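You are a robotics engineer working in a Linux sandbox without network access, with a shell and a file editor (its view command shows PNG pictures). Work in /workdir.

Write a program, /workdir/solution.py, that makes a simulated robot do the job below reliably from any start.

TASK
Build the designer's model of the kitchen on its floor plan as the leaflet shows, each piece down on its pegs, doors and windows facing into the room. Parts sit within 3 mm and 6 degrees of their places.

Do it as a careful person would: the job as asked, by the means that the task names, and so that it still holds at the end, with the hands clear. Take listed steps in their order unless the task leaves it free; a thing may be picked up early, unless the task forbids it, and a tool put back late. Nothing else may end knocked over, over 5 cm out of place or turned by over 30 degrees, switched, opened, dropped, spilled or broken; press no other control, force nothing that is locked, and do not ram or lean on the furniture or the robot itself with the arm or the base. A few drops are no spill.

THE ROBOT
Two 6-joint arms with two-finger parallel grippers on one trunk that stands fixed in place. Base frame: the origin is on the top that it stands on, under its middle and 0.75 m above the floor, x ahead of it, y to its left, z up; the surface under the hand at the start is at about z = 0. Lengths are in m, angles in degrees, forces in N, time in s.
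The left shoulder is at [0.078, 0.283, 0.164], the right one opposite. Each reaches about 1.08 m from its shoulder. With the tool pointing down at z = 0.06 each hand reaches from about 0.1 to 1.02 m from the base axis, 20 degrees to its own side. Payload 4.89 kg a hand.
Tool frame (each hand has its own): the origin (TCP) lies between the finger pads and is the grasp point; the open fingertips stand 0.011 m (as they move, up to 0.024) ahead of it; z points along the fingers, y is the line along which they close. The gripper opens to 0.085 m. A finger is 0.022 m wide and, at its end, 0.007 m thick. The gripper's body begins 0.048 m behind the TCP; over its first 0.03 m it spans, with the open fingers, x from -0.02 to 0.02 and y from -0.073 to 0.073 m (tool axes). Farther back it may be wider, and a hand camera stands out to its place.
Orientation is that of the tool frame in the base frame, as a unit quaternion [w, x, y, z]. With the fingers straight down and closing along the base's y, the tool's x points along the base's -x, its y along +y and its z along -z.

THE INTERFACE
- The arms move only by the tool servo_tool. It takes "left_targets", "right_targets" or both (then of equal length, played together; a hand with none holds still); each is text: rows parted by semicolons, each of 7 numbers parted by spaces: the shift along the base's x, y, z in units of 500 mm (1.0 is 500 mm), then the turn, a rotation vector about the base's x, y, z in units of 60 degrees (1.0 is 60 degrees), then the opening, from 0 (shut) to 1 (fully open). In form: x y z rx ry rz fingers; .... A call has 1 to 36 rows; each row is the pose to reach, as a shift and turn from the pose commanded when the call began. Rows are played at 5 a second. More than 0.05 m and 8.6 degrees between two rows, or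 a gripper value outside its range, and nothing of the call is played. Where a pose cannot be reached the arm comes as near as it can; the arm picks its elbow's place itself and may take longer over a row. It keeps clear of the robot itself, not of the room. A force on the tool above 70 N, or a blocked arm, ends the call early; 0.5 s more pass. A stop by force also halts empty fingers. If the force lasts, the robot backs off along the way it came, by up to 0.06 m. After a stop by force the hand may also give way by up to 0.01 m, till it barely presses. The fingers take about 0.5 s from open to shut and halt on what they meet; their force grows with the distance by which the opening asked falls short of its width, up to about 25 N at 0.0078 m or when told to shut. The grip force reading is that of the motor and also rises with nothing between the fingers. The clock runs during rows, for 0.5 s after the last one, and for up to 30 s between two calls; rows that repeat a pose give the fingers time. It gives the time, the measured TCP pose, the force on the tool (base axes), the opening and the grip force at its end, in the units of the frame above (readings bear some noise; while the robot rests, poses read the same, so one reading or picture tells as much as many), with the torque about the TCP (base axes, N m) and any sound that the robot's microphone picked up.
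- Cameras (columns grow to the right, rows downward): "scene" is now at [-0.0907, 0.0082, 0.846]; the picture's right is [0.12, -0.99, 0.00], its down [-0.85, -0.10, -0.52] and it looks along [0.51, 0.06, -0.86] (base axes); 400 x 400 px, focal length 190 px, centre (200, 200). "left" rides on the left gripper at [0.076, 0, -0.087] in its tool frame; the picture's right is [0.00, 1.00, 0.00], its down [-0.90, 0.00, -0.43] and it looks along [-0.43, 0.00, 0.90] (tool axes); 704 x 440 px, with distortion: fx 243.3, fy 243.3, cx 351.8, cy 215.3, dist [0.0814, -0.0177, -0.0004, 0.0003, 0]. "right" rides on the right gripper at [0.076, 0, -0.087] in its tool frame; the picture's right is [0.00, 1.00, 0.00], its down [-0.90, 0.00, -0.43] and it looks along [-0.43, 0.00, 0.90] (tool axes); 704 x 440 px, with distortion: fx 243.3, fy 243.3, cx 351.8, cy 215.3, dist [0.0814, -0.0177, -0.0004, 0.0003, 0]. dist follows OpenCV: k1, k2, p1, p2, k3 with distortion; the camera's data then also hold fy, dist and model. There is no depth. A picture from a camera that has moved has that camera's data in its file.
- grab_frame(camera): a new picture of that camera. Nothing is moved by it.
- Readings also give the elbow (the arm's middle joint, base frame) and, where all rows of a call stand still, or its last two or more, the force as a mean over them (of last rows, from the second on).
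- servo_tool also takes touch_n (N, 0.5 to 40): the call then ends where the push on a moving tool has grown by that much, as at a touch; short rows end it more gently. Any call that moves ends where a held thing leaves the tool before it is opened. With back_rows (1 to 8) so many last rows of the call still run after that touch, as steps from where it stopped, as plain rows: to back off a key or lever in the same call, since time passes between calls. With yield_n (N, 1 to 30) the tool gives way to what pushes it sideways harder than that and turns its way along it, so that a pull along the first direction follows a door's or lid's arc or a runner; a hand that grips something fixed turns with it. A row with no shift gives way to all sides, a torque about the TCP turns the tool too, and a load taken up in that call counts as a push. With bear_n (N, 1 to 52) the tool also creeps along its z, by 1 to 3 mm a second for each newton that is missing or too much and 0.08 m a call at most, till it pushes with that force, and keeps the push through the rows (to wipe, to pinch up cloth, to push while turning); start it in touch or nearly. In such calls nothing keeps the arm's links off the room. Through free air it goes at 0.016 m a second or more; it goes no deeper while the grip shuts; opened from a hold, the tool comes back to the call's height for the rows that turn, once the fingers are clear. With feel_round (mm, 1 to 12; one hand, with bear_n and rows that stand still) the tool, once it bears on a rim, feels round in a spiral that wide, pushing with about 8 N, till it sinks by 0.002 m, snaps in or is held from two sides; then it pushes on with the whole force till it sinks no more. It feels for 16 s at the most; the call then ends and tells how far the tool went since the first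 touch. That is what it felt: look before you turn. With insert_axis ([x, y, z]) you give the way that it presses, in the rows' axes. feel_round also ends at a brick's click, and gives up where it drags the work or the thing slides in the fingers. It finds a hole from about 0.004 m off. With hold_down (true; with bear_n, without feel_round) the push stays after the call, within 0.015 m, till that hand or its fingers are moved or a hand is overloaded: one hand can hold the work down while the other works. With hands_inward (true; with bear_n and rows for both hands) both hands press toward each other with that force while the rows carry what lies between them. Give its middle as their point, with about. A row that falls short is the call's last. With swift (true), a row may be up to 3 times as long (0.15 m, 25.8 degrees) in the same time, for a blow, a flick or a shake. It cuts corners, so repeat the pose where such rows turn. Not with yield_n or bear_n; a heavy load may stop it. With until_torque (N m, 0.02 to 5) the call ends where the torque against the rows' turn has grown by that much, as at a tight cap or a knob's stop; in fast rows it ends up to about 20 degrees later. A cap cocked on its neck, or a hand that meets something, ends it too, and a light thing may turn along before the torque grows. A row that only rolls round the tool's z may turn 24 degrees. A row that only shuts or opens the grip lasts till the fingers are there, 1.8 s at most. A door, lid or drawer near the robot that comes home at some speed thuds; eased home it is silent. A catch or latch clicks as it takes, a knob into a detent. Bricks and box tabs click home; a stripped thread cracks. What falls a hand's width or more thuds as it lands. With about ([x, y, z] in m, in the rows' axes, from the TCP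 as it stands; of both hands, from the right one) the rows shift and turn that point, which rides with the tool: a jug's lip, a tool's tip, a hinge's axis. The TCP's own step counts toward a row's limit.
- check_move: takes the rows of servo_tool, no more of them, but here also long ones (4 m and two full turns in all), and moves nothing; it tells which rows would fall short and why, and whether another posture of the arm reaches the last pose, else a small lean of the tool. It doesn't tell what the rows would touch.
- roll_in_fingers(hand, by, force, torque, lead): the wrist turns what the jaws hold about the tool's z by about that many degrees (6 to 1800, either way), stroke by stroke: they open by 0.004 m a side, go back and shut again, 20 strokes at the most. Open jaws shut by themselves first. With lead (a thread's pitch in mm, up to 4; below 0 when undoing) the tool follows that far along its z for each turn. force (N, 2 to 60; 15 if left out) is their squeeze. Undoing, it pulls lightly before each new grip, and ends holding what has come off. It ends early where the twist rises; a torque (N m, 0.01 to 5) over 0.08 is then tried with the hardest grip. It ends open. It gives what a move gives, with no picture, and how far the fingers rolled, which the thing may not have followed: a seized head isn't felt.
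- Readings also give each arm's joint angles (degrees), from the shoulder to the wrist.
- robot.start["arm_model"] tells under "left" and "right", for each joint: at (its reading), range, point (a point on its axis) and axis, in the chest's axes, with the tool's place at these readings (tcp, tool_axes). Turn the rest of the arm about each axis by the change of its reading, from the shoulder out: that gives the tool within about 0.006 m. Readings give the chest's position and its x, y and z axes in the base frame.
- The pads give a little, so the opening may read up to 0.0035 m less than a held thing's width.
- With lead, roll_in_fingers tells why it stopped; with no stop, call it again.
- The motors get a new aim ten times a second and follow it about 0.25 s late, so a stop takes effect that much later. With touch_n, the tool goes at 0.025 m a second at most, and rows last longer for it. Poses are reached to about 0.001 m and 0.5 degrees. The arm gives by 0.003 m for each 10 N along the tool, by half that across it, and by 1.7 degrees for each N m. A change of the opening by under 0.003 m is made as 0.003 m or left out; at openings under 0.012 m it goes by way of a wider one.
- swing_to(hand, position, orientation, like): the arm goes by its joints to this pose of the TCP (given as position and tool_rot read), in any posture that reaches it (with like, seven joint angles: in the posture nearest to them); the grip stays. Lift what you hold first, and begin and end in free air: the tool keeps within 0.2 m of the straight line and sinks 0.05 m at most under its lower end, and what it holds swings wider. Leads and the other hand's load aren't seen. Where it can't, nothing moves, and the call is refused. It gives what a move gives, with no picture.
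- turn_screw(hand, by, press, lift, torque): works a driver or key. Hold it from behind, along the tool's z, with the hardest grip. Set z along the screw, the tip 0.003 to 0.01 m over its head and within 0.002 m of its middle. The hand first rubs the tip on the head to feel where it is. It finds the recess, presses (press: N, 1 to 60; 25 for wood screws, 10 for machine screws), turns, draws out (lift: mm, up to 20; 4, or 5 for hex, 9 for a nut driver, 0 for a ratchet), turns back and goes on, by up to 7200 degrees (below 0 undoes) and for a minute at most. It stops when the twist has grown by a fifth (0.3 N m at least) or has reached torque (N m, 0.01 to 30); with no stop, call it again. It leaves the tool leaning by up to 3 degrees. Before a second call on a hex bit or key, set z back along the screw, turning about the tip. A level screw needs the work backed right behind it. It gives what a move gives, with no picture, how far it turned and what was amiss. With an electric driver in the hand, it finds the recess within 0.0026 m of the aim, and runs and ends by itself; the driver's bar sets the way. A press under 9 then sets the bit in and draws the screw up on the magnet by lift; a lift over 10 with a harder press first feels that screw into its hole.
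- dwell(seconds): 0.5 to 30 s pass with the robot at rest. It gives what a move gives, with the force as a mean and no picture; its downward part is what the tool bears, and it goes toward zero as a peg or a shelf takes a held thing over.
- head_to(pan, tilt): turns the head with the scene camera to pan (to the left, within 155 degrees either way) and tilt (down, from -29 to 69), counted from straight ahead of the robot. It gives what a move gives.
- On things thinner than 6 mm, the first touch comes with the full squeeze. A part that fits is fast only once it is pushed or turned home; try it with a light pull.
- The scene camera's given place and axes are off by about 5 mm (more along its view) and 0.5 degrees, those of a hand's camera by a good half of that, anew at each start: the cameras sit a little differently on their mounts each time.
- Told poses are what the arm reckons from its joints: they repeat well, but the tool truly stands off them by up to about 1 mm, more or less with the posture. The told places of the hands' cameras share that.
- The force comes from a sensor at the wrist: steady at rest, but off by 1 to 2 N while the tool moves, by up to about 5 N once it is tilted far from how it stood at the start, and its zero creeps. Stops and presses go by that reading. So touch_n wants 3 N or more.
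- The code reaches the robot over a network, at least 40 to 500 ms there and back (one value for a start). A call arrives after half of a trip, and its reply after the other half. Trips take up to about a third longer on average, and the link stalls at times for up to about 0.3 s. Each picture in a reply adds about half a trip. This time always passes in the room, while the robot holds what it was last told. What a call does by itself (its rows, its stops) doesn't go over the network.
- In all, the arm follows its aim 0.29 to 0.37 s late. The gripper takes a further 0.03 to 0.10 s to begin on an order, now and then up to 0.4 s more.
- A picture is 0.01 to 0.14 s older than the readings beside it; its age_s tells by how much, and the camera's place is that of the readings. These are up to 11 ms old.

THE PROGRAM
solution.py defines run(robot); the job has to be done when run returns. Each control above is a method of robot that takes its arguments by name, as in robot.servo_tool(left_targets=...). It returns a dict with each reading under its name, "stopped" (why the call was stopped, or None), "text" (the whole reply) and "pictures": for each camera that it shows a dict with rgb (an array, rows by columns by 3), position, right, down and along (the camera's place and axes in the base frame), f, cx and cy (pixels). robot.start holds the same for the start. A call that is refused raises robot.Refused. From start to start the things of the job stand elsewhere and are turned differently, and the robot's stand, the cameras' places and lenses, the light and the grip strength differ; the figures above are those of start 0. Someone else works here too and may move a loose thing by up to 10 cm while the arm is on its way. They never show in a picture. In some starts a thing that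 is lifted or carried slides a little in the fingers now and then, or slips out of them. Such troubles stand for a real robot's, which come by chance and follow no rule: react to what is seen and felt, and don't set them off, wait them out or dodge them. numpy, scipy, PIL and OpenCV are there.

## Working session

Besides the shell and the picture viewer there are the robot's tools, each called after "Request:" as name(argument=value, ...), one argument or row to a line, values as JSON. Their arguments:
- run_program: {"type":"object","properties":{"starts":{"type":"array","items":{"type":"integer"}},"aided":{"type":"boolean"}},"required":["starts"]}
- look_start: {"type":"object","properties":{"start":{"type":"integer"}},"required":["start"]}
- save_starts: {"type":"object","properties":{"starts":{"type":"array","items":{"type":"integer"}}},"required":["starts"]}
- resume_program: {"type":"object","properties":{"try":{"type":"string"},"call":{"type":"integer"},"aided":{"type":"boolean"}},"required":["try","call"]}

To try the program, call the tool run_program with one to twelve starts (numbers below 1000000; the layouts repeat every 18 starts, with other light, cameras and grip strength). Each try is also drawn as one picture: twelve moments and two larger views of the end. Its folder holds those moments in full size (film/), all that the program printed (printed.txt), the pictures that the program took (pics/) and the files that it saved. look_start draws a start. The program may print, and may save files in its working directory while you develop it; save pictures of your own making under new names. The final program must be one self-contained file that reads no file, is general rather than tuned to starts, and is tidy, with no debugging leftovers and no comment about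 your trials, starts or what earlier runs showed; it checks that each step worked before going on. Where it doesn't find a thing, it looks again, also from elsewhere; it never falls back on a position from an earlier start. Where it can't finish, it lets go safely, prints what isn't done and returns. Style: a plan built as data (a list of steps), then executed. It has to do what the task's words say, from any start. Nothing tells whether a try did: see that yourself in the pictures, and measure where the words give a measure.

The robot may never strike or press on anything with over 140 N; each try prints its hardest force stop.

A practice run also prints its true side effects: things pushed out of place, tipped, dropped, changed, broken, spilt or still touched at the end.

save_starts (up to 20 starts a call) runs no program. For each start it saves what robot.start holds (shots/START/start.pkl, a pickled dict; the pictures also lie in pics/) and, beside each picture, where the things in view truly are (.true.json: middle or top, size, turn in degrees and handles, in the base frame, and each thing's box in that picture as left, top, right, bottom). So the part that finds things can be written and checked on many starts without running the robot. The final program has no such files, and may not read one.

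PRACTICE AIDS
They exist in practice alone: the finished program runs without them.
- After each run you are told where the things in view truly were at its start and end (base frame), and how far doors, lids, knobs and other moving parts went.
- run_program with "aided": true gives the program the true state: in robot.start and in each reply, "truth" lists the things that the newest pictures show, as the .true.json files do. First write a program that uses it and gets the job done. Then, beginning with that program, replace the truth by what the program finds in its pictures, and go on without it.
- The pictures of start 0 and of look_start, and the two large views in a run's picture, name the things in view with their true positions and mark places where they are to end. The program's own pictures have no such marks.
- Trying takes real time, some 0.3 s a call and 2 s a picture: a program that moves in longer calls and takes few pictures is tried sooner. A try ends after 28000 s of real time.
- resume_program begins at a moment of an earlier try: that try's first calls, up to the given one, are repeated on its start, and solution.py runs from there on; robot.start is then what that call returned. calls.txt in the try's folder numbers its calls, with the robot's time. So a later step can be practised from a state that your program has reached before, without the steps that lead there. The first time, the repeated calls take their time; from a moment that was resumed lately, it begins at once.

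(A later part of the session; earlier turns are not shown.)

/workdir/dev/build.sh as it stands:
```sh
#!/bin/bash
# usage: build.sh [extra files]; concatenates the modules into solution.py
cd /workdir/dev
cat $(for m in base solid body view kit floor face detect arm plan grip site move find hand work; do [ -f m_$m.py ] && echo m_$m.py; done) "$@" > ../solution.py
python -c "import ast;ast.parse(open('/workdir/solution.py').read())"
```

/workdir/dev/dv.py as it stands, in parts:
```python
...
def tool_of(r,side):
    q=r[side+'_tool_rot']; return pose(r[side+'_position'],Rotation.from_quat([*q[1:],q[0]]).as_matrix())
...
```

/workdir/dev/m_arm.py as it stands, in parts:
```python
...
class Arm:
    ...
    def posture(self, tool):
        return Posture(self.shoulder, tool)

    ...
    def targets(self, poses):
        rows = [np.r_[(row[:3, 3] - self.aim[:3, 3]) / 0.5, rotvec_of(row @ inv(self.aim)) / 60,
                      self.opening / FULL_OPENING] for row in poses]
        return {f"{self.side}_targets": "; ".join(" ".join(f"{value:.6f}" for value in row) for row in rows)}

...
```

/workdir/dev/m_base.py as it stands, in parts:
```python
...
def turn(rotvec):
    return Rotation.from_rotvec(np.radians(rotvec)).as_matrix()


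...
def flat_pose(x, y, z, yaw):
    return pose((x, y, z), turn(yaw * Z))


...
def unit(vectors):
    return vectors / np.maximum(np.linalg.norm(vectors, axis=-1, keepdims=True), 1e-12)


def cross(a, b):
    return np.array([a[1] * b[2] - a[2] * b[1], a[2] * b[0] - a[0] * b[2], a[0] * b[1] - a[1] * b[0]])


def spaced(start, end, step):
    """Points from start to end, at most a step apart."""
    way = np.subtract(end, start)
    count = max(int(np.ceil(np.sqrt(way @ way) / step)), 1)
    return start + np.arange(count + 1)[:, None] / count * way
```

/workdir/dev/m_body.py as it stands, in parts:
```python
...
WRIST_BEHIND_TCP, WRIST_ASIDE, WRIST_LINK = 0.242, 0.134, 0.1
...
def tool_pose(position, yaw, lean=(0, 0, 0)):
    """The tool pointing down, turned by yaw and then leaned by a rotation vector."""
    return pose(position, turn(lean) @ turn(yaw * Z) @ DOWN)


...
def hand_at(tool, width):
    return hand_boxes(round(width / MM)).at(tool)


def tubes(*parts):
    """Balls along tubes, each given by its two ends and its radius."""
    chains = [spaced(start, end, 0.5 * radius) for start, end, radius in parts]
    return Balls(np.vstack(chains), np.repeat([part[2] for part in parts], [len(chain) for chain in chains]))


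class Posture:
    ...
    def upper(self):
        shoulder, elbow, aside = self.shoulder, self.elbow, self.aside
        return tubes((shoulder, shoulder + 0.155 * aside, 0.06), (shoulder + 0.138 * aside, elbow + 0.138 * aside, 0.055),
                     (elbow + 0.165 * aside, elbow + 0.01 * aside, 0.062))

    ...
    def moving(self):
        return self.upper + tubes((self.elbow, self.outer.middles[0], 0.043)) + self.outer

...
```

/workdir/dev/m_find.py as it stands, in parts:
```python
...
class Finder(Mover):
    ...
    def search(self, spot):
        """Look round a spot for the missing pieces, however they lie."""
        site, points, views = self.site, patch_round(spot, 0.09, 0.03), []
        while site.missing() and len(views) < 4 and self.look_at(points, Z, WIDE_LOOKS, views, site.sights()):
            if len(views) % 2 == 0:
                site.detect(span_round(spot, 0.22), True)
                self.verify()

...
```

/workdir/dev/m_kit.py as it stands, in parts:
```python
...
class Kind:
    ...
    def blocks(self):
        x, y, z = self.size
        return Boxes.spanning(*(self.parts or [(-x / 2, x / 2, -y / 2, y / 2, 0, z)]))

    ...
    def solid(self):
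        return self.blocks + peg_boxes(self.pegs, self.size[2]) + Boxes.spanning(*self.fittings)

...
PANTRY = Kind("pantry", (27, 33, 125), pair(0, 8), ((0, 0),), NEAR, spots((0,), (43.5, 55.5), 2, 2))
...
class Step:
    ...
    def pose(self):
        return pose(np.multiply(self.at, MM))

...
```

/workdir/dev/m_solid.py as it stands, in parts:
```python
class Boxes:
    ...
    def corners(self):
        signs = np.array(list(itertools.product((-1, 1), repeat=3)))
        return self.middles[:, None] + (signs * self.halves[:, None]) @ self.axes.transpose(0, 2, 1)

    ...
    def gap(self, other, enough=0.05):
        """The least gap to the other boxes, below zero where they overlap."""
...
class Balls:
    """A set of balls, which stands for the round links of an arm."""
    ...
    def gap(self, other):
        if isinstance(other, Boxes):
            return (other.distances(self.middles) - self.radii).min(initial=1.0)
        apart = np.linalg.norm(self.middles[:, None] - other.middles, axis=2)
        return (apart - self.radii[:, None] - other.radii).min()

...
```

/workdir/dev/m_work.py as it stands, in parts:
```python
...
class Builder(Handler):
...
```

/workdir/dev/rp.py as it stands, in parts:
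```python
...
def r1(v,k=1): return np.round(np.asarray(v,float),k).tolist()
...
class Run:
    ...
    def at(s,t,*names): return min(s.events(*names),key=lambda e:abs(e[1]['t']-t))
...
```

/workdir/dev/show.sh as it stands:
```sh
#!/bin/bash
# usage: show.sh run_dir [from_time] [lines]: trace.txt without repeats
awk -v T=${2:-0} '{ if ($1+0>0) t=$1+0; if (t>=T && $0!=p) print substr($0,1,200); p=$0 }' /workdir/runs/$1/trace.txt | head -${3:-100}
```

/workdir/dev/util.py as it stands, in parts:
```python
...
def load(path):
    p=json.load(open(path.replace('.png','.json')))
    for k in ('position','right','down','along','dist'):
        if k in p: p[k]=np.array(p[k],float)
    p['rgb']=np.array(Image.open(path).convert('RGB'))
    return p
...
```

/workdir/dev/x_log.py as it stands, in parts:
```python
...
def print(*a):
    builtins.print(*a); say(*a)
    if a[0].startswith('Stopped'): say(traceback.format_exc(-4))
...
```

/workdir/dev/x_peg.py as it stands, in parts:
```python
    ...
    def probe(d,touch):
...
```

```bash
cd /workdir; dev/show.sh 027_start24 0 22 | cut -c1-160; echo; dev/show.sh 027_start10 0 50 | cut -c1-150
```

```text
   23 calibrate 0.68 [-0.1,-0.0,2.2] [0.06,-0.11,0.02]
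   58 calibrate 0.69 [0.7,-1.0,1.7] [-0.13,-0.33,0.42]
   77 calibrate 0.99 [3.2,3.5,1.5] [0.09,-0.09,0.04]
  112 calibrate 0.96 [3.9,3.3,0.7] [0.03,-0.3,0.43]
  112 survey [0.366,0.002] -92.6 missing ['china cupboard', 'pantry', 'crown molding', 'knee wall', 'balustrade', 'pedal bin', 'microwave'] [('drawe', 76), ('wi
  160 examine patio door wall False 0.69 -> 0.52 [0.39,-0.46,0.07] true-est None
  178 examine window wall False 0.76 -> 0.50 [0.39,-0.5,0.06] true-est None
  191 examine pantry True 0.71 -> 0.83 [0.59,-0.39,0.06] true-est [-3.4,4.6,0.5] -180
  204 examine drawer chest True 0.77 -> 0.87 [0.3,-0.24,0.03] true-est [-5.9,1.6,-0.0] -180
  216 examine beadboard niche True 0.75 -> 0.76 [0.36,-0.26,0.01] true-est [-6.2,-1.7,0.5] -180
  230 Trouble: the drawer chest isn't where it was.
  242 examine drawer chest True 0.68 -> 0.81 [0.29,-0.24,0.03] true-est [0.5,4.8,-0.0] -180
  262 examine crown molding False 0.68 -> 0.62 [0.12,-0.26,0.01] true-est [-7.5,1.5,0.0] -179
  274 Trouble: the pantry isn't where it was.
  286 Trouble: the beadboard niche isn't where it was.
  293 examine pantry True 0.83 -> 0.81 [0.58,-0.38,0.06] true-est [1.9,-4.5,0.5] 179
  306 examine pantry True 0.67 -> 0.80 [0.57,-0.27,0.06] true-est [-0.5,-4.6,0.5] 0
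  320 examine drawer chest False 0.81 -> 0.55 [0.3,-0.23,0.03] true-est [-7.9,-3.6,-0.0] -180
  332 examine beadboard niche True 0.76 -> 0.75 [0.36,-0.27,0.01] true-est [-5.4,2.2,0.5] -179
  337 Trouble: the pantry isn't where it was.
  343 Trouble: the pantry isn't where it was.
  362 examine pantry True 0.80 -> 0.77 [0.58,-0.38,0.06] true-est [3.2,-4.3,0.5] 180

   28 calibrate 0.99 [-2.7,-0.3,1.0] [-0.04,-0.09,0.15]
   70 calibrate 0.99 [-2.7,-0.6,0.7] [-0.11,-0.02,-0.07]
   94 calibrate 0.99 [-1.6,1.9,0.5] [-0.14,0.41,-0.16]
  135 calibrate 0.99 [-1.5,1.9,0.4] [-0.13,0.31,0.05]
  135 survey [0.354,-0.059] -84.9 missing ['microwave'] []
  189 examine microwave False 0.62 -> 0.16 [-0.08,-0.07,0.01] true-est None
  189 detect [-0.2,0.8,-0.66,0.66] missing ['microwave'] [('fridg', 87, '[0.656,0.26,0.016]', '[0.0,0.0,1.0]'), ('sink ', 86, '[0.459,0.226,0.021]', '
  228 examine microwave False 0.59 -> 0.39 [0.44,-0.08,0.03] true-est None
  258 examine microwave False 0.55 -> 0.27 [-0.08,0.07,0.01] true-est None
  337 detect [0.03,0.47,-0.77,-0.33] missing ['microwave'] [('fridg', 87, '[0.656,0.26,0.016]', '[0.0,0.0,1.0]'), ('sink ', 86, '[0.459,0.226,0.021]',
  366 examine microwave False 0.59 -> 0.22 [0.17,-0.34,0.01] true-est None
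  431 Trouble: the pantry isn't where it was.
  455 examine pantry True 0.76 -> 0.92 [0.18,-0.31,0.06] true-est [-0.4,0.1,0.5] 0
  472 detect [-0.04,0.4,-0.53,-0.09] missing ['microwave'] [('sink ', 86, '[0.459,0.226,0.021]', '[0.0,0.0,1.0]'), ('pantr', 74, '[0.178,-0.314,0.062]
  499 examine microwave False 0.60 -> 0.30 [0.26,-0.24,0.03] true-est None
  522 examine microwave False 0.58 -> 0.46 [0.26,-0.15,0.03] true-est None
  544 examine microwave False 0.55 -> 0.38 [0.28,-0.21,0.03] true-est None
  573 Trouble: the pantry isn't where it was.
  597 examine pantry True 0.80 -> 0.89 [0.18,-0.31,0.06] true-est [-0.4,0.2,0.5] -1
  614 detect [-0.04,0.4,-0.53,-0.09] missing ['microwave'] [('sink ', 86, '[0.459,0.226,0.021]', '[0.0,0.0,1.0]'), ('pantr', 72, '[0.178,-0.314,0.062]
  641 examine microwave False 0.57 -> 0.41 [0.25,-0.22,0.03] true-est None
  662 examine microwave False 0.55 -> 0.42 [0.25,-0.12,0.03] true-est None
  690 detect [-0.04,0.4,-0.53,-0.09] missing ['microwave'] [('sink ', 86, '[0.459,0.226,0.021]', '[0.0,0.0,1.0]'), ('pantr', 81, '[0.178,-0.314,0.062]
  690 detect [-0.2,0.8,-0.66,0.66] missing ['microwave'] [('sink ', 86, '[0.459,0.226,0.021]', '[0.0,0.0,1.0]'), ('pantr', 81, '[0.178,-0.314,0.062]',
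  737 examine microwave False 0.55 -> 0.42 [0.44,-0.1,0.03] true-est None
  794 detect [0.53,0.97,0.38,0.82] missing ['microwave'] [('sink ', 86, '[0.459,0.226,0.021]', '[0.0,0.0,1.0]'), ('pantr', 81, '[0.178,-0.314,0.062]',
  819 examine microwave False 0.56 -> 0.09 [0.59,0.57,0.01] true-est None
  844 detect [0.53,0.97,0.38,0.82] missing ['microwave'] [('sink ', 86, '[0.459,0.226,0.021]', '[0.0,0.0,1.0]'), ('pantr', 81, '[0.178,-0.314,0.062]',
  871 detect [0.53,0.97,-0.47,-0.03] missing ['microwave'] [('sink ', 86, '[0.459,0.226,0.021]', '[0.0,0.0,1.0]'), ('pantr', 81, '[0.178,-0.314,0.062]
  900 detect [0.53,0.97,-0.47,-0.03] missing ['microwave'] [('sink ', 86, '[0.459,0.226,0.021]', '[0.0,0.0,1.0]'), ('pantr', 81, '[0.178,-0.314,0.062]
  926 detect [0.53,0.97,-0.32,0.12] missing ['microwave'] [('sink ', 86, '[0.459,0.226,0.021]', '[0.0,0.0,1.0]'), ('pantr', 81, '[0.178,-0.314,0.062]'
  956 detect [0.53,0.97,-0.32,0.12] missing ['microwave'] [('sink ', 86, '[0.459,0.226,0.021]', '[0.0,0.0,1.0]'), ('pantr', 81, '[0.178,-0.314,0.062]'
 1009 detect [-0.22,0.22,0.08,0.52] missing ['microwave'] [('sink ', 86, '[0.459,0.226,0.021]', '[0.0,0.0,1.0]'), ('pantr', 81, '[0.178,-0.314,0.062]'
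 1033 examine microwave False 0.56 -> 0.43 [0.22,0.09,0.03] true-est None
 1061 detect [-0.22,0.22,0.08,0.52] missing ['microwave'] [('sink ', 86, '[0.459,0.226,0.021]', '[0.0,0.0,1.0]'), ('pantr', 81, '[0.178,-0.314,0.062]'
 1089 detect [-0.02,0.42,0.28,0.72] missing ['microwave'] [('sink ', 86, '[0.459,0.226,0.021]', '[0.0,0.0,1.0]'), ('pantr', 81, '[0.178,-0.314,0.062]'
 1117 detect [-0.02,0.42,0.28,0.72] missing ['microwave'] [('sink ', 86, '[0.459,0.226,0.021]', '[0.0,0.0,1.0]'), ('pantr', 81, '[0.178,-0.314,0.062]'
 1140 detect [0.43,0.87,-0.77,-0.33] missing ['microwave'] [('sink ', 86, '[0.459,0.226,0.021]', '[0.0,0.0,1.0]'), ('pantr', 81, '[0.178,-0.314,0.062]
 1176 detect [0.43,0.87,-0.77,-0.33] missing ['microwave'] [('sink ', 86, '[0.459,0.226,0.021]', '[0.0,0.0,1.0]'), ('pantr', 81, '[0.178,-0.314,0.062]
 1205 detect [0.38,0.82,0.33,0.77] missing ['microwave'] [('sink ', 86, '[0.459,0.226,0.021]', '[0.0,0.0,1.0]'), ('pantr', 81, '[0.178,-0.314,0.062]',
 1240 detect [0.38,0.82,0.33,0.77] missing ['microwave'] [('sink ', 86, '[0.459,0.226,0.021]', '[0.0,0.0,1.0]'), ('pantr', 81, '[0.178,-0.314,0.062]',
 1286 Trouble: the drawer chest isn't where it was.
 1302 Trouble: the pantry isn't where it was.
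 1321 examine pantry False 0.81 -> 0.15 [0.18,-0.31,0.06] true-est [57.2,-3.4,-24.5] -10
 1350 examine drawer chest True 0.96 -> 0.75 [0.32,-0.33,0.02] true-est [-0.7,-0.4,0.0] 180
 1368 detect [-0.04,0.4,-0.53,-0.09] missing ['pantry', 'microwave'] [('sink ', 86, '[0.459,0.226,0.021]', '[0.0,0.0,1.0]'), ('drawe', 74, '[0.323,-0.
 1385 Trouble: the crown molding isn't where it was.
 1421 examine crown molding True 0.89 -> 0.75 [0.23,-0.35,0.01] true-est [-0.5,0.2,0.0] 180
 1436 detect [-0.04,0.4,-0.53,-0.09] missing ['pantry', 'microwave'] [('drawe', 65, '[0.323,-0.335,0.025]', '[0.0,0.0,1.0]'), ('crown', 74, '[0.225,-0
 1470 detect [-0.04,0.4,-0.53,-0.09] missing ['pantry', 'microwave'] [('drawe', 68, '[0.323,-0.335,0.025]', '[0.0,0.0,1.0]'), ('crown', 74, '[0.225,-0
```

```bash
cd /workdir; cat dev/m_floor.py; grep -n "STOPPED\|SOUND" runs/027_start10/trace.txt | cut -c1-200 | head; cat dev/t75.py; awk '$2>1238 && $2<1305' runs/027_start10/calls.txt | tr '\n' ';'
```

```text
# ----------------------------------------------------------------------------
# The floor plan and the leaflet
# ----------------------------------------------------------------------------

def rectangle(x0, x1, y0, y1, z):
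    """The edges of a level rectangle, given in mm, counter-clockwise."""
    corners = np.array([(x0, y0, z), (x1, y0, z), (x1, y1, z), (x0, y1, z)]) * MM
    return list(zip(corners, np.roll(corners, -1, axis=0)))


def plate_outline(footprints):
    """The floor plan's sheet, whose drawing is shrunk with it to lie just inside the plate's edges."""
    shrink = 1 - SHEET_INSET / np.abs(PLATE_SPAN)
    inked = [edge for span in footprints for edge in rectangle(*span * shrink, PLATE_TOP)]
    return Outline.of(rectangle(*PLATE_SPAN * shrink, PLATE_TOP), 4 * MM, RIM) + Outline.of(inked, 4 * MM, INK)


FOOTPRINTS = [step.footprint for step in PLAN if step.at[2] == PLATE_TOP]
LARGE_FOOTPRINTS = [(x0, x1, y0, y1) for x0, x1, y0, y1 in FOOTPRINTS if min(x1 - x0, y1 - y0) > 18 and max(x1 - x0, y1 - y0) > 40]
PLATE_ROUGH, PLATE_FINE = plate_outline(LARGE_FOOTPRINTS), plate_outline(FOOTPRINTS)
LEAFLET_LEAN = pose((0, 0, 6.5 * MM), turn(60 * X))
LEAFLET_OUTLINE = Outline.of(rectangle(-210, 210, 0, 269, 0), 8 * MM, RIM)
LEAFLET_SOLID = (Boxes.spanning((-211, 211, -2, 271, -8, 1)).at(LEAFLET_LEAN)
                 + Boxes.spanning((-211, 211, -2, 180, 0, 8), (-211, 211, 60, 180, 0, 100), (-211, 211, 110, 180, 100, 240)))


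def spot_plate(views):
    """The plate's rough pose: where its rim and its large footprints show best."""
    grid = grid_over(-0.05, 0.75, -0.42, 0.42)
    edges, best = edge_field(views, PLATE_TOP * MM, grid), (-np.inf, None)
    for yaw in range(0, 360, 2):
        laid = Turned(edges, grid, yaw)
        scores = sum(sum(laid.sides(*span)) for span in [PLATE_SPAN, *LARGE_FOOTPRINTS])
        if scores.max() > best[0]:
            best = scores.max(), laid.place(*np.unravel_index(scores.argmax(), scores.shape))
    return best[1]


def calibrate(views, floor, mount):
    """The plate's pose and one camera's error on its mount, from views at several yaws and first guesses."""
    doubts = [10 * MM, 10 * MM, 3] + [4 * MM] * 3 + [0.5] * 3
    for outline, radii in (PLATE_ROUGH, (3, 2) if mount.any() else (10, 8, 5, 3)), (PLATE_FINE, (2, 1.5, 1.5)):
        def as_seen(values, view):
            return view.camera @ inv(nudged(view.told, mount + values[3:])) @ slid(floor, values)

        values, _, matches = fit_outline(outline, views, as_seen, doubts, radii)
        floor, mount = slid(floor, values), mount + values[3:]
    return floor, mount, share_hit(matches)


def find_leaflet(views, floor):
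    """The pose of the leaflet's lower edge, looked for behind the plate."""
    best = -1, None
    for x, y in itertools.product((-0.04, -0.013, 0.013, 0.04), (0.15, 0.175, 0.2)):
        guess = floor @ pose((x, y, 0))
        values, _, matches = fit_outline(LEAFLET_OUTLINE, views, lambda v, _: slid(guess, v) @ LEAFLET_LEAN,
                                         [0.03, 0.03, 6], (20, 12, 8, 5, 3))
        best = max(best, (share_hit(matches), slid(guess, values)), key=lambda found: found[0])
    return best[1]
from rp import *
R=Run(sys.argv[1]); ims=[]
for i in map(int,sys.argv[2:]):
    v=R.view(i); im=gam(v.rgb.clip(0,255),1.0).copy()
    cv2.putText(im,str(i),(5,20),0,0.7,(255,255,0),2); ims.append(im)
sheet(ims,'/workdir/o.png',2,1.0)
327 1239.9 s servo_tool;328 1240.5 s grab_frame;329 1273.2 s servo_tool;330 1277.8 s servo_tool;331 1280.4 s servo_tool;332 1286.5 s servo_tool;333 1287.1 s grab_frame;334 1295.7 s servo_tool;335 1299.2 s servo_tool;336 1302.0 s servo_tool;337 1302.5 s grab_frame;
```

View /workdir/runs/027_start10/film.png

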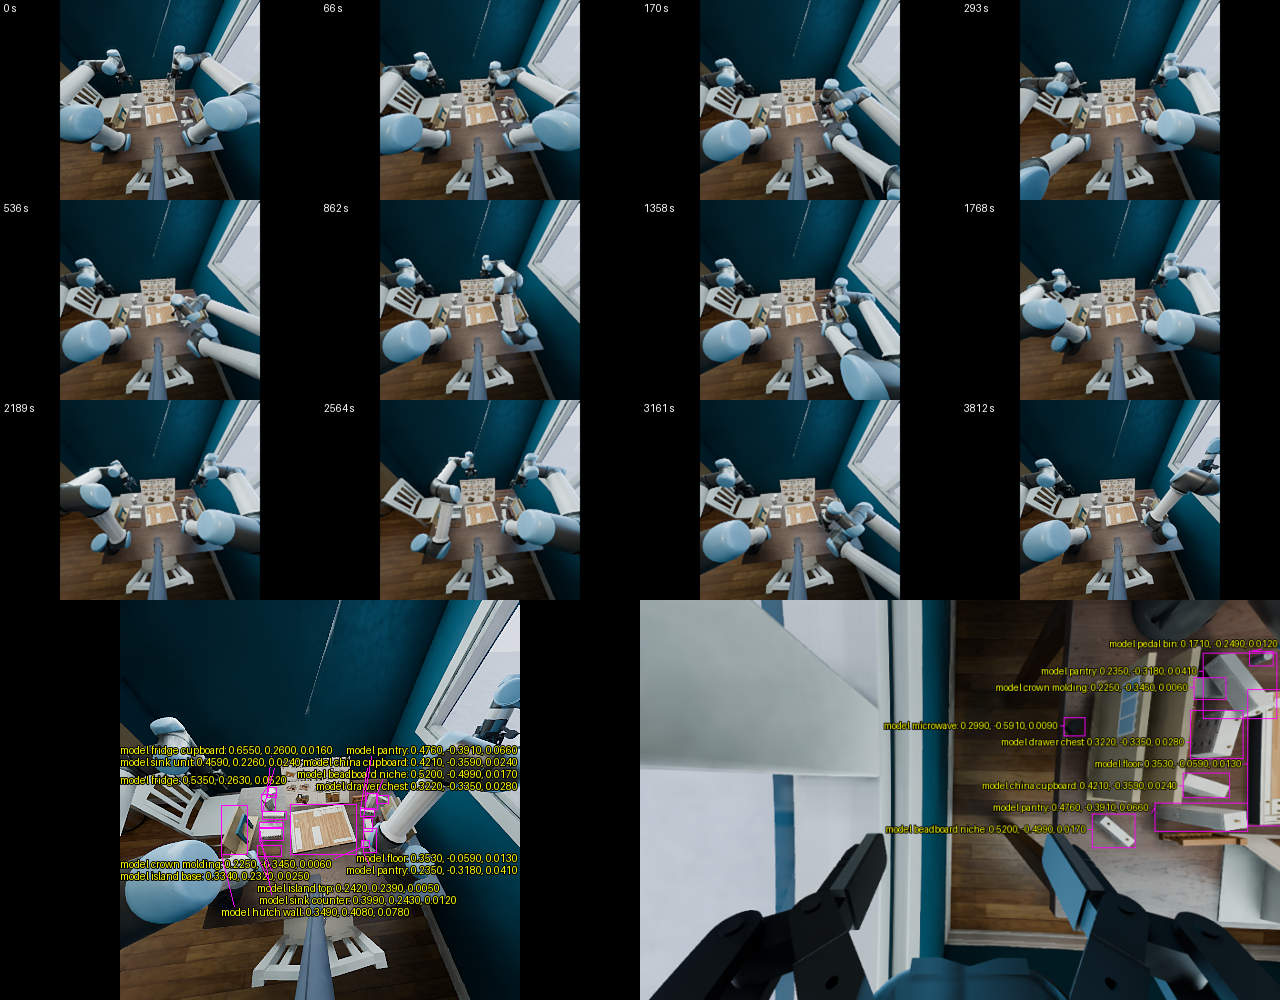

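```bash
cd /workdir; cat > dev/t97.py <<'E'
from rp import *
R=Run('027_start10'); b=Builder(R); last=None; low=[]
for i,(_,cam,truth,arms) in enumerate(R.pics):
    T=tool_of(arms['right'][0],'right'); p=b.arms[0].posture(T); m=p.moving
    k=(m.middles[:,1]-m.radii).argmin(); c=hand_at(T,0.085).corners().reshape(-1,3)
    low.append((round(min(m.middles[k,1]-m.radii[k],c[:,1].min()),3),i,int(arms['right'][0]['time']),r1(m.middles[k],2),r1(c[c[:,1].argmin()],2),r1(arms['right'][0]['right_contact_force'])))
    for t in truth or []:
        if t['name'].endswith('pantry') and t['centre'][0]<0.3:
            c=r1(t['centre'],3)
            if c!=last or 85<i<100: print(i,cam,int(arms[cam][0]['time']),c,t['yaw'],'head %.0f'%p.heading,r1(T[:3,3],2))
            last=c
for l in sorted(low)[:12]: print(l)
E
python dev/t97.py; grep -n "table\|nook" shots/0/pics/000_scene.true.json | head
```

```text
0 right 8 [0.178, -0.314, 0.066] 2.0 head 38 [0.34, 0.0, 0.28]
24 left 246 [0.189, -0.314, 0.067] 1.0 head -21 [0.44, -0.42, 0.32]
28 right 355 [0.183, -0.314, 0.066] 1.0 head -15 [0.29, -0.35, 0.14]
29 right 366 [0.178, -0.314, 0.066] 1.0 head 53 [0.12, -0.2, 0.11]
30 left 415 [0.189, -0.314, 0.067] 1.0 head -21 [0.44, -0.42, 0.32]
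32 right 447 [0.178, -0.314, 0.066] 1.0 head -8 [0.3, -0.32, 0.19]
43 left 572 [0.189, -0.314, 0.067] 1.0 head -21 [0.44, -0.42, 0.32]
44 right 588 [0.178, -0.314, 0.066] 0.0 head -8 [0.3, -0.32, 0.19]
53 left 690 [0.189, -0.314, 0.067] 0.0 head -21 [0.44, -0.42, 0.32]
54 right 725 [0.178, -0.314, 0.066] -1.0 head 34 [0.45, -0.1, 0.09]
56 left 781 [0.189, -0.314, 0.067] -1.0 head -21 [0.44, -0.42, 0.32]
61 right 843 [0.177, -0.314, 0.066] -2.0 head 49 [0.61, 0.39, 0.16]
65 left 900 [0.189, -0.314, 0.067] -2.0 head -21 [0.44, -0.42, 0.32]
66 right 921 [0.177, -0.313, 0.066] -3.0 head 8 [0.84, -0.18, 0.16]
69 left 956 [0.188, -0.314, 0.067] -3.0 head -21 [0.44, -0.42, 0.32]
75 right 1060 [0.177, -0.313, 0.066] -4.0 head 49 [0.21, 0.22, 0.09]
76 left 1078 [0.188, -0.314, 0.067] -4.0 head -21 [0.44, -0.42, 0.32]
79 right 1116 [0.177, -0.313, 0.066] -5.0 head 53 [0.32, 0.27, 0.17]
80 right 1130 [0.178, -0.313, 0.066] -5.0 head -15 [0.62, -0.43, 0.15]
81 right 1139 [0.181, -0.313, 0.066] -5.0 head -18 [0.77, -0.51, 0.15]
82 right 1157 [0.235, -0.318, 0.041] -10.0 head -5 [0.69, -0.48, 0.14]
86 left 1220 [0.235, -0.318, 0.041] -10.0 head -20 [0.44, -0.42, 0.32]
87 right 1239 [0.235, -0.318, 0.041] -10.0 head 41 [0.64, 0.35, 0.13]
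88 left 1286 [0.235, -0.318, 0.041] -10.0 head -21 [0.44, -0.42, 0.32]
89 right 1302 [0.235, -0.318, 0.041] -10.0 head 12 [0.28, -0.31, 0.12]
90 right 1310 [0.235, -0.318, 0.041] -10.0 head 4 [0.29, -0.27, 0.19]
91 right 1320 [0.235, -0.318, 0.041] -10.0 head -8 [0.3, -0.32, 0.19]
92 right 1328 [0.235, -0.318, 0.041] -10.0 head -10 [0.44, -0.35, 0.2]
93 right 1339 [0.235, -0.318, 0.041] -10.0 head 32 [0.23, -0.27, 0.2]
94 right 1350 [0.235, -0.318, 0.041] -10.0 head 12 [0.37, -0.27, 0.2]
95 right 1359 [0.235, -0.318, 0.041] -10.0 head -13 [0.32, -0.34, 0.21]
96 right 1367 [0.235, -0.318, 0.041] -10.0 head 62 [0.1, -0.25, 0.2]
97 right 1385 [0.235, -0.318, 0.041] -10.0 head -24 [0.31, -0.39, 0.21]
98 right 1395 [0.235, -0.318, 0.041] -10.0 head 10 [0.2, -0.3, 0.2]
99 right 1406 [0.235, -0.318, 0.041] -10.0 head -14 [0.28, -0.35, 0.2]
(np.float64(-0.755), 155, 2270, [0.27, -0.71, 0.45], [0.36, -0.73, 0.22], [-0.3, -0.2, 0.3])
(np.float64(-0.744), 160, 2335, [0.38, -0.67, 0.37], [0.31, -0.74, 0.29], [-0.2, 0.9, 0.0])
(np.float64(-0.743), 96, 1367, [-0.09, -0.68, 0.46], [0.05, -0.31, 0.25], [0.5, 1.1, -0.2])
(np.float64(-0.738), 198, 2876, [0.44, -0.69, 0.45], [0.64, -0.72, 0.29], [-0.3, 0.2, 0.0])
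(np.float64(-0.725), 219, 3180, [0.17, -0.66, 0.53], [-0.19, -0.48, 0.32], [-0.4, 1.0, -0.4])
(np.float64(-0.722), 195, 2838, [0.57, -0.68, 0.46], [0.81, -0.66, 0.32], [-0.4, 0.3, -0.8])
(np.float64(-0.717), 203, 2953, [0.41, -0.67, 0.48], [0.57, -0.68, 0.27], [-0.4, 0.1, -0.5])
(np.float64(-0.716), 190, 2759, [0.34, -0.64, 0.57], [0.33, -0.72, 0.34], [0.0, 1.0, -0.4])
(np.float64(-0.716), 206, 2986, [0.34, -0.64, 0.57], [0.35, -0.72, 0.34], [-0.4, 0.7, -0.5])
(np.float64(-0.714), 217, 3151, [-0.09, -0.65, 0.49], [0.06, -0.24, 0.25], [-0.6, 0.4, -0.1])
(np.float64(-0.709), 153, 2241, [0.35, -0.67, 0.48], [0.46, -0.65, 0.26], [0.3, 1.0, -0.1])
(np.float64(-0.687), 204, 2963, [0.59, -0.64, 0.46], [0.67, -0.64, 0.25], [-0.6, -0.3, 0.0])
```

```bash
cd /workdir; grep -n "PANTRY =" -A1 dev/m_kit.py; cat > dev/t98.py <<'E'
from rp import *
R=Run('027_start10'); b=Builder(R); a=b.arms[0]
for i,(_,cam,truth,arms) in enumerate(R.pics[:82]):
    T=tool_of(arms['right'][0],'right'); p=a.posture(T)
    for t in truth or []:
        if t['name'].endswith('pantry') and t['centre'][0]<0.3 and p.heading<-5:
            d=t['centre'][0]-0.1775; th=np.degrees(np.arcsin(d/0.066))
            F=flat_pose(*t['centre'],t['yaw'])@pose((0,0,0),turn(th*Y))@pose((0,0,-0.066))
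            S=PANTRY.solid.at(F); c=PANTRY.blocks.at(F).corners().reshape(-1,3); c=c[c[:,2]>0.1]; c=c[np.argsort(c[:,0])[:2]]
            u=unit(p.elbow-p.shoulder); n=np.cross(p.aside,u); n*=np.sign(n[0])
            print(i,'head %.0f'%p.heading,'j2',arms['right'][0]['right_joint angles'][:2],'tilt %.1f'%th,'gap %.0f'%(1000*p.upper.gap(S)),r1((c-p.shoulder)@np.c_[p.aside,u,n]*1000,0))
print(t)
E
python dev/t98.py | cut -c1-250
```

```text
80:PANTRY = Kind("pantry", (27, 33, 125), pair(0, 8), ((0, 0),), NEAR, spots((0,), (43.5, 55.5), 2, 2))
81-CHINA = Kind("china cupboard", (79, 22, 47), pair(25, 0, (0, 2)), (), NEAR,
24 head -21 j2 [-20.6, -18.5] tilt 10.0 gap 23 [[159.0, -58.0, 59.0], [128.0, -62.0, 71.0]]
25 head -21 j2 [-20.6, -18.5] tilt 10.0 gap 23 [[159.0, -58.0, 59.0], [128.0, -62.0, 71.0]]
26 head -21 j2 [-20.6, -18.5] tilt 10.0 gap 23 [[159.0, -58.0, 59.0], [128.0, -62.0, 71.0]]
27 head -21 j2 [-20.6, -18.5] tilt 10.0 gap 23 [[159.0, -58.0, 59.0], [128.0, -62.0, 71.0]]
28 head -15 j2 [-15.4, -40.5] tilt 4.8 gap 27 [[148.0, -79.0, 34.0], [117.0, -85.0, 41.0]]
30 head -21 j2 [-20.6, -18.6] tilt 10.0 gap 23 [[159.0, -58.0, 59.0], [128.0, -62.0, 71.0]]
31 head -21 j2 [-20.6, -18.6] tilt 10.0 gap 23 [[159.0, -58.0, 59.0], [128.0, -62.0, 71.0]]
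32 head -8 j2 [-7.9, -38.4] tilt 0.4 gap 35 [[135.0, -84.0, 44.0], [103.0, -88.0, 48.0]]
35 head -8 j2 [-7.8, -36.9] tilt 0.4 gap 36 [[135.0, -83.0, 47.0], [103.0, -86.0, 51.0]]
37 head -10 j2 [-9.8, -14.4] tilt 0.4 gap 32 [[138.0, -58.0, 70.0], [106.0, -60.0, 76.0]]
43 head -21 j2 [-20.6, -18.7] tilt 10.0 gap 23 [[159.0, -58.0, 59.0], [128.0, -62.0, 70.0]]
44 head -8 j2 [-7.5, -38.5] tilt 0.4 gap 36 [[102.0, -88.0, 48.0], [135.0, -85.0, 45.0]]
47 head -8 j2 [-7.6, -37.0] tilt 0.4 gap 36 [[102.0, -87.0, 50.0], [135.0, -84.0, 47.0]]
53 head -21 j2 [-20.7, -18.7] tilt 10.0 gap 23 [[128.0, -62.0, 70.0], [159.0, -58.0, 59.0]]
56 head -21 j2 [-20.6, -18.9] tilt 10.0 gap 24 [[128.0, -62.0, 70.0], [159.0, -59.0, 59.0]]
57 head -21 j2 [-20.6, -18.9] tilt 10.0 gap 24 [[128.0, -62.0, 70.0], [159.0, -59.0, 59.0]]
58 head -21 j2 [-20.6, -18.9] tilt 10.0 gap 24 [[128.0, -62.0, 70.0], [159.0, -59.0, 59.0]]
59 head -21 j2 [-20.6, -18.9] tilt 10.0 gap 24 [[128.0, -62.0, 70.0], [159.0, -59.0, 59.0]]
60 head -21 j2 [-20.6, -18.9] tilt 10.0 gap 24 [[128.0, -62.0, 70.0], [159.0, -59.0, 59.0]]
63 head -7 j2 [-6.7, 32.2] tilt -0.4 gap 37 [[101.0, 16.0, 98.0], [134.0, 14.0, 96.0]]
64 head -7 j2 [-7.3, 63.6] tilt -0.4 gap 19 [[102.0, 63.0, 75.0], [135.0, 61.0, 74.0]]
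65 head -21 j2 [-20.8, -18.7] tilt 10.0 gap 23 [[128.0, -62.0, 69.0], [160.0, -58.0, 59.0]]
69 head -21 j2 [-20.8, -18.7] tilt 9.2 gap 22 [[128.0, -61.0, 67.0], [159.0, -58.0, 57.0]]
70 head -21 j2 [-20.8, -18.7] tilt 9.2 gap 22 [[128.0, -61.0, 67.0], [159.0, -58.0, 57.0]]
71 head -21 j2 [-20.8, -18.7] tilt 9.2 gap 22 [[128.0, -61.0, 67.0], [159.0, -58.0, 57.0]]
72 head -21 j2 [-20.8, -18.7] tilt 9.2 gap 22 [[128.0, -61.0, 67.0], [159.0, -58.0, 57.0]]
73 head -21 j2 [-20.8, -18.7] tilt 9.2 gap 22 [[128.0, -61.0, 67.0], [159.0, -58.0, 57.0]]
74 head -21 j2 [-20.8, -18.7] tilt 9.2 gap 22 [[128.0, -61.0, 67.0], [159.0, -58.0, 57.0]]
76 head -21 j2 [-20.5, -18.6] tilt 9.2 gap 23 [[127.0, -61.0, 68.0], [159.0, -58.0, 59.0]]
77 head -21 j2 [-20.5, -18.6] tilt 9.2 gap 23 [[127.0, -61.0, 68.0], [159.0, -58.0, 59.0]]
78 head -21 j2 [-20.5, -18.6] tilt 9.2 gap 23 [[127.0, -61.0, 68.0], [159.0, -58.0, 59.0]]
80 head -15 j2 [-15.0, 14.0] tilt 0.4 gap 21 [[115.0, -19.0, 83.0], [148.0, -21.0, 78.0]]
81 head -18 j2 [-18.4, 32.1] tilt 3.0 gap 17 [[121.0, 7.0, 84.0], [153.0, 3.0, 77.0]]
{'name': 'model patio door wall', 'centre': [0.332, -0.485, 0.071], 'size': [0.012, 0.236, 0.125], 'yaw': -91.0, 'tilt': 0, 'foot_top_z': [0.008, 0.133]}
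```

```bash
cd /workdir; cat > dev/t99.py <<'E'
from dv import *
from scipy.optimize import least_squares
np.set_printoptions(suppress=True,linewidth=200)
out,st=pickle.load(open('/workdir/runs/025_start22/probe.pkl','rb'))
class R: start={**pickle.load(open('/workdir/shots/0/start.pkl','rb')),**st}
b=Builder(R); a,l=b.arms; lp=l.posture(l.tool)
D=[]
for side,why,g,tool in pickle.load(open('/workdir/dev/selfgap.pkl','rb')):
    if g is None: continue
    p=a.posture(tool); h=hand_at(tool,0.085); fe,w=p.fore_end,p.wrist
    H=[h[:4],h[4:12],h[12:-2],h[-2:],tubes((fe-0.02*p.aside,fe+WRIST_ASIDE*p.aside,0.043)),tubes((w-0.13*p.hinge,w,0.043)),tubes((w-0.03*p.along,w+0.08*p.along,0.043))]
    H.append(tubes((p.elbow if side=='left' else 0.3*p.elbow+0.7*fe,fe,0.043)))
    D.append((side,p if side=='right' else lp,H))
names='tips knuck body cam w1 w2 w3 fore'.split()
def gaps(x):
    G=[]
    for side,q,H in D:
        u=unit(q.elbow-q.shoulder); pts=spaced(q.shoulder+x[0]*q.aside+x[1]*u,q.elbow+x[3]*q.aside,0.012)
        cap=Balls(pts,np.full(len(pts),x[2])); col=tubes((q.shoulder*[1,1,0]+0.12*Z,q.shoulder+x[5]*Z,x[4])); base=Balls(np.array([q.shoulder*[1,1,0]+0.036*Z]),np.array([0.101]))
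        G.append([[c.gap(h) for h in H] for c in (cap,col,base)])
    return np.array(G)-np.r_[0,0,x[6:]]
r=least_squares(lambda x:gaps(x).min((1,2))*1000,[0.14,0,0.08,0.14,0.08,0.0,0,0,0,0,0,0],loss='soft_l1',x_scale=0.01,diff_step=None,max_nfev=15)
print(r.x.round(4)); G=gaps(r.x).reshape(len(D),-1); k=G.argmin(1)
for j in np.unique(k):
    for side in 'left','right':
        m=(k==j)&np.array([d[0]==side for d in D])
        if m.any(): print(side,['cap','col','base'][j//8],names[j%8],m.sum(),np.percentile(G[m,j]*1000,[0,10,50,90,100]).round())
E
python dev/t99.py
```

```text
[ 0.1372 -0.0104  0.0819  0.1211  0.0873  0.0018 -0.002  -0.0032 -0.0039 -0.011  -0.0165  0.    ]
left cap tips 2 [0. 0. 0. 0. 0.]
left cap knuck 87 [-4. -2.  0.  3.  7.]
right cap knuck 48 [-5. -2. -0.  2. 17.]
left cap body 33 [-5. -2. -0.  6.  7.]
right cap body 3 [-2. -2. -1.  3.  4.]
left cap cam 42 [-12.  -5.   0.   4.  11.]
right cap cam 24 [-5. -4. -1. 11. 21.]
left cap w1 13 [-27. -24.  -0.   6.   6.]
left cap w2 24 [-25. -20.  -3.   7.  10.]
right cap w2 15 [-6. -2.  1.  5.  6.]
right col tips 1 [-3. -3. -3. -3. -3.]
right col knuck 8 [-5. -5. -0.  2.  4.]
right col cam 2 [1. 1. 4. 6. 7.]
right base tips 1 [6. 6. 6. 6. 6.]
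```

```bash
cd /workdir; cat > dev/x_probe.py <<'E'


import pickle, re
def run(robot):
    b = Builder(robot); a, l = b.arms
    rng = np.random.default_rng(1); out = []; good = 0
    while good < 800 and len(out) < 1600:
        lt = tool_pose((rng.uniform(0.35, 0.8), rng.uniform(0.0, 0.3), rng.uniform(0.01, 0.1)), rng.uniform(-120, 60), np.r_[rng.uniform(-35, 35, 2), 0]); lp = l.posture(lt)
        if lp.slack < 0.02: continue
        m = lp.moving; target = m.middles[rng.integers(len(m.middles))]
        for _ in range(40):
            d = unit(rng.normal(size=3) + (0, -0.4, 0.3)); yaw = rng.uniform(-180, 180); lean = turn(rng.uniform(0, 360) * Z) @ X * rng.uniform(0, 85)
            fat = Balls(m.middles, m.radii + 0.045)
            s = next((s for s in np.arange(0.05, 0.25, 0.01) if fat.gap(hand_at(tool_pose(target + s * d, yaw, lean), 0.085)) > 0), None)
            if s is None: continue
            poses = [tool_pose(target + r * d, yaw, lean) for r in np.linspace(s, s - 0.085, 33)]
            p0, p1 = a.posture(poses[0]), a.posture(poses[20])
            if min(p0.slack, p1.slack, a.posture(poses[-1]).slack) < 0.02 or max(abs(p0.twist), abs(p1.twist)) > 150 or max(p0.heading, p1.heading) > 62: continue
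            if p1.moving.gap(lp.links) < 0.06 or p1.moving.gap(hand_at(lt, 0.085)) < 0.05 or hand_at(poses[24], 0.085).gap(hand_at(lt, 0.085)) < 0.01: continue
            if (p1.foot + p1.upper).gap(p1.outer) < 0.05: continue
            rows = [tool_pose((0.4, -0.4, 0.35), 0), tool_pose(poses[0][:3, 3] + 0.1 * d + 0.06 * Z, yaw, lean)] + poses
            try: t = robot.check_move(**a.targets(rows), **l.targets([l.aim] + [lt] * 34))['text']
            except robot.Refused as e: t = 'REFUSED ' + str(e)
            out.append((lt, rows, t)); k = re.search(r'right hand would fall short[^(]*\(row (\d+)', t); good += bool(k and int(k[1]) > 3)
            break
    pickle.dump(out, open('probe.pkl', 'wb'))
    print(good, len(out))
    for o in out[:3]: print(o[2][-150:])
E
dev/build.sh x_probe.py
```

```text
(no output)
```

Request:
run_program(
  starts=[22],
  aided=true,
)

```text
start 22: the program ran to its end; ended at 195 s after 1213 calls; force stops 0; side effects: none; picture: runs/028_start22/film.png
truly, at the start (base frame, m): model floor middle [0.362, 0.054, 0.013], turned -91.0 degrees; model drawer chest middle [0.138, -0.238, 0.028], turned -44.0 degrees; model beadboard niche middle [0.299, -0.186, 0.017], turned 90.0 degrees; model china cupboard middle [0.388, -0.244, 0.024], turned -60.0 degrees; model pantry middle [0.405, -0.318, 0.066], turned -75.0 degrees; model pantry middle [0.578, -0.265, 0.066], turned 138.0 degrees; model crown molding middle [0.253, -0.263, 0.006], turned -90.0 degrees; model fridge middle [0.632, 0.312, 0.052], turned 90.0 degrees; model fridge cupboard middle [0.626, 0.443, 0.016], turned 61.0 degrees; model island base middle [0.33, 0.361, 0.025], turned 178.0 degrees; model sink unit middle [0.507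, 0.328, 0.024], turned -122.0 degrees; model sink counter middle [0.403, 0.366, 0.012], turned 175.0 degrees; model microwave middle [0.569, -0.381, 0.009], turned -99.0 degrees; model pedal bin middle [0.3, -0.291, 0.012], turned -16.0 degrees; model hutch wall middle [0.442, 0.543, 0.078], turned 2.0 degrees; model arch middle [0.444, 0.493, 0.078], turned 2.0 degrees
truly, at the end (base frame, m): model floor middle [0.362, 0.054, 0.013], turned -91.0 degrees; model drawer chest middle [0.138, -0.238, 0.028], turned -44.0 degrees; model beadboard niche middle [0.299, -0.186, 0.017], turned 90.0 degrees; model china cupboard middle [0.388, -0.244, 0.024], turned -60.0 degrees; model pantry middle [0.405, -0.318, 0.066], turned -75.0 degrees; model pantry middle [0.578, -0.265, 0.066], turned 138.0 degrees; model crown molding middle [0.253, -0.263, 0.006], turned -90.0 degrees; model fridge middle [0.632, 0.312, 0.052], turned 90.0 degrees; model fridge cupboard middle [0.626, 0.443, 0.016], turned 61.0 degrees; model island base middle [0.33, 0.361, 0.025], turned 178.0 degrees; model sink unit middle [0.507, 0.328, 0.024], turned -122.0 degrees; model sink counter middle [0.403, 0.366, 0.012], turned 175.0 degrees; model microwave middle [0.569, -0.381, 0.009], turned -99.0 degrees; model pedal bin middle [0.3, -0.291, 0.012], turned -16.0 degrees; model hutch wall middle [0.442, 0.543, 0.078], turned 2.0 degrees; model arch middle [0.444, 0.493, 0.078], turned 2.0 degrees
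800 1213
 30, 31, 32, 33, 34, 35 (row 16: the arm would meet the other arm; short by 0.005 m and 0.0 degrees; another posture of the arm reaches the last pose)
ort: row 32, 33, 34, 35 (row 32: the arm would meet the other arm; short by 0.004 m and 0.0 degrees; another posture of the arm reaches the last pose)
 m and 0.0 degrees; no clear posture reaches the last pose from here; it does with the tool turned by [11.0, -2.0, -10.0] degrees about the base axes)
```

```bash
cd /workdir && ls dev | head -150 && wc -l dev/m_*.py && cat dev/build.sh && ls runs | tail -12
```

```text
P0.pkl
brief.sh
build.sh
cal.pkl
cand0.pkl
cand1.pkl
cand10.pkl
cand11.pkl
cand12.pkl
cand13.pkl
cand14.pkl
cand15.pkl
cand16.pkl
cand17.pkl
cand2.pkl
cand3.pkl
cand4.pkl
cand5.pkl
cand6.pkl
cand7.pkl
cand8.pkl
cand9.pkl
det0.pkl
det1.pkl
det10.pkl
det11.pkl
det12.pkl
det13.pkl
det14.pkl
det15.pkl
det16.pkl
det17.pkl
det2.pkl
det3.pkl
det4.pkl
det5.pkl
det6.pkl
det7.pkl
det8.pkl
det9.pkl
dry.py
dryall.sh
dv.py
e1.py
e2.py
e3.py
e4.py
e5.py
e6.py
e7.py
ed.py
ex1.py
ex2.py
ex3.py
found0.pkl
found1.pkl
found10.pkl
found11.pkl
found12.pkl
found13.pkl
found14.pkl
found15.pkl
found16.pkl
found17.pkl
found2.pkl
found3.pkl
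found4.pkl
found5.pkl
found6.pkl
found7.pkl
found8.pkl
found9.pkl
m_arm.py
m_base.py
m_body.py
m_detect.py
m_face.py
m_find.py
m_floor.py
m_grip.py
m_hand.py
m_kit.py
m_move.py
m_plan.py
m_site.py
m_solid.py
m_view.py
m_work.py
mlib.py
mounts.pkl
old
prof.py
rp.py
selfgap.pkl
show.sh
t1.py
t10.py
t11.py
t12.py
t13.py
t14.py
t15.py
t16.py
t17.py
t18.py
t2.py
t20.py
t21.py
t22.py
t23.py
t24.py
t25.py
t26.py
t27.py
t28.py
t29.py
t3.py
t30.py
t31.py
t32.py
t33.py
t34.py
t35.py
t36.py
t37.py
t38.py
t39.py
t4.py
t40.py
t41.py
t42.py
t43.py
t44.py
t45.py
t46.py
t47.py
t48.py
t49.py
t5.py
t50.py
t51.py
t52.py
t53.py
t54.py
t55.py
t56.py
t57.py
t58.py
t59.py
t6.py
   134 dev/m_arm.py
    71 dev/m_base.py
   107 dev/m_body.py
   157 dev/m_detect.py
   101 dev/m_face.py
   155 dev/m_find.py
    61 dev/m_floor.py
   156 dev/m_grip.py
   261 dev/m_hand.py
   148 dev/m_kit.py
    74 dev/m_move.py
   155 dev/m_plan.py
   211 dev/m_site.py
    93 dev/m_solid.py
   335 dev/m_view.py
   171 dev/m_work.py
  2390 total
#!/bin/bash
# usage: build.sh [extra files]; concatenates the modules into solution.py
cd /workdir/dev
cat $(for m in base solid body view kit floor face detect arm plan grip site move find hand work; do [ -f m_$m.py ] && echo m_$m.py; done) "$@" > ../solution.py
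python -c "import ast;ast.parse(open('/workdir/solution.py').read())"
022_start22
023_start22
024_start22
025_start22
026_start22
027_start10
027_start18
027_start19
027_start21
027_start22
027_start24
028_start22
```

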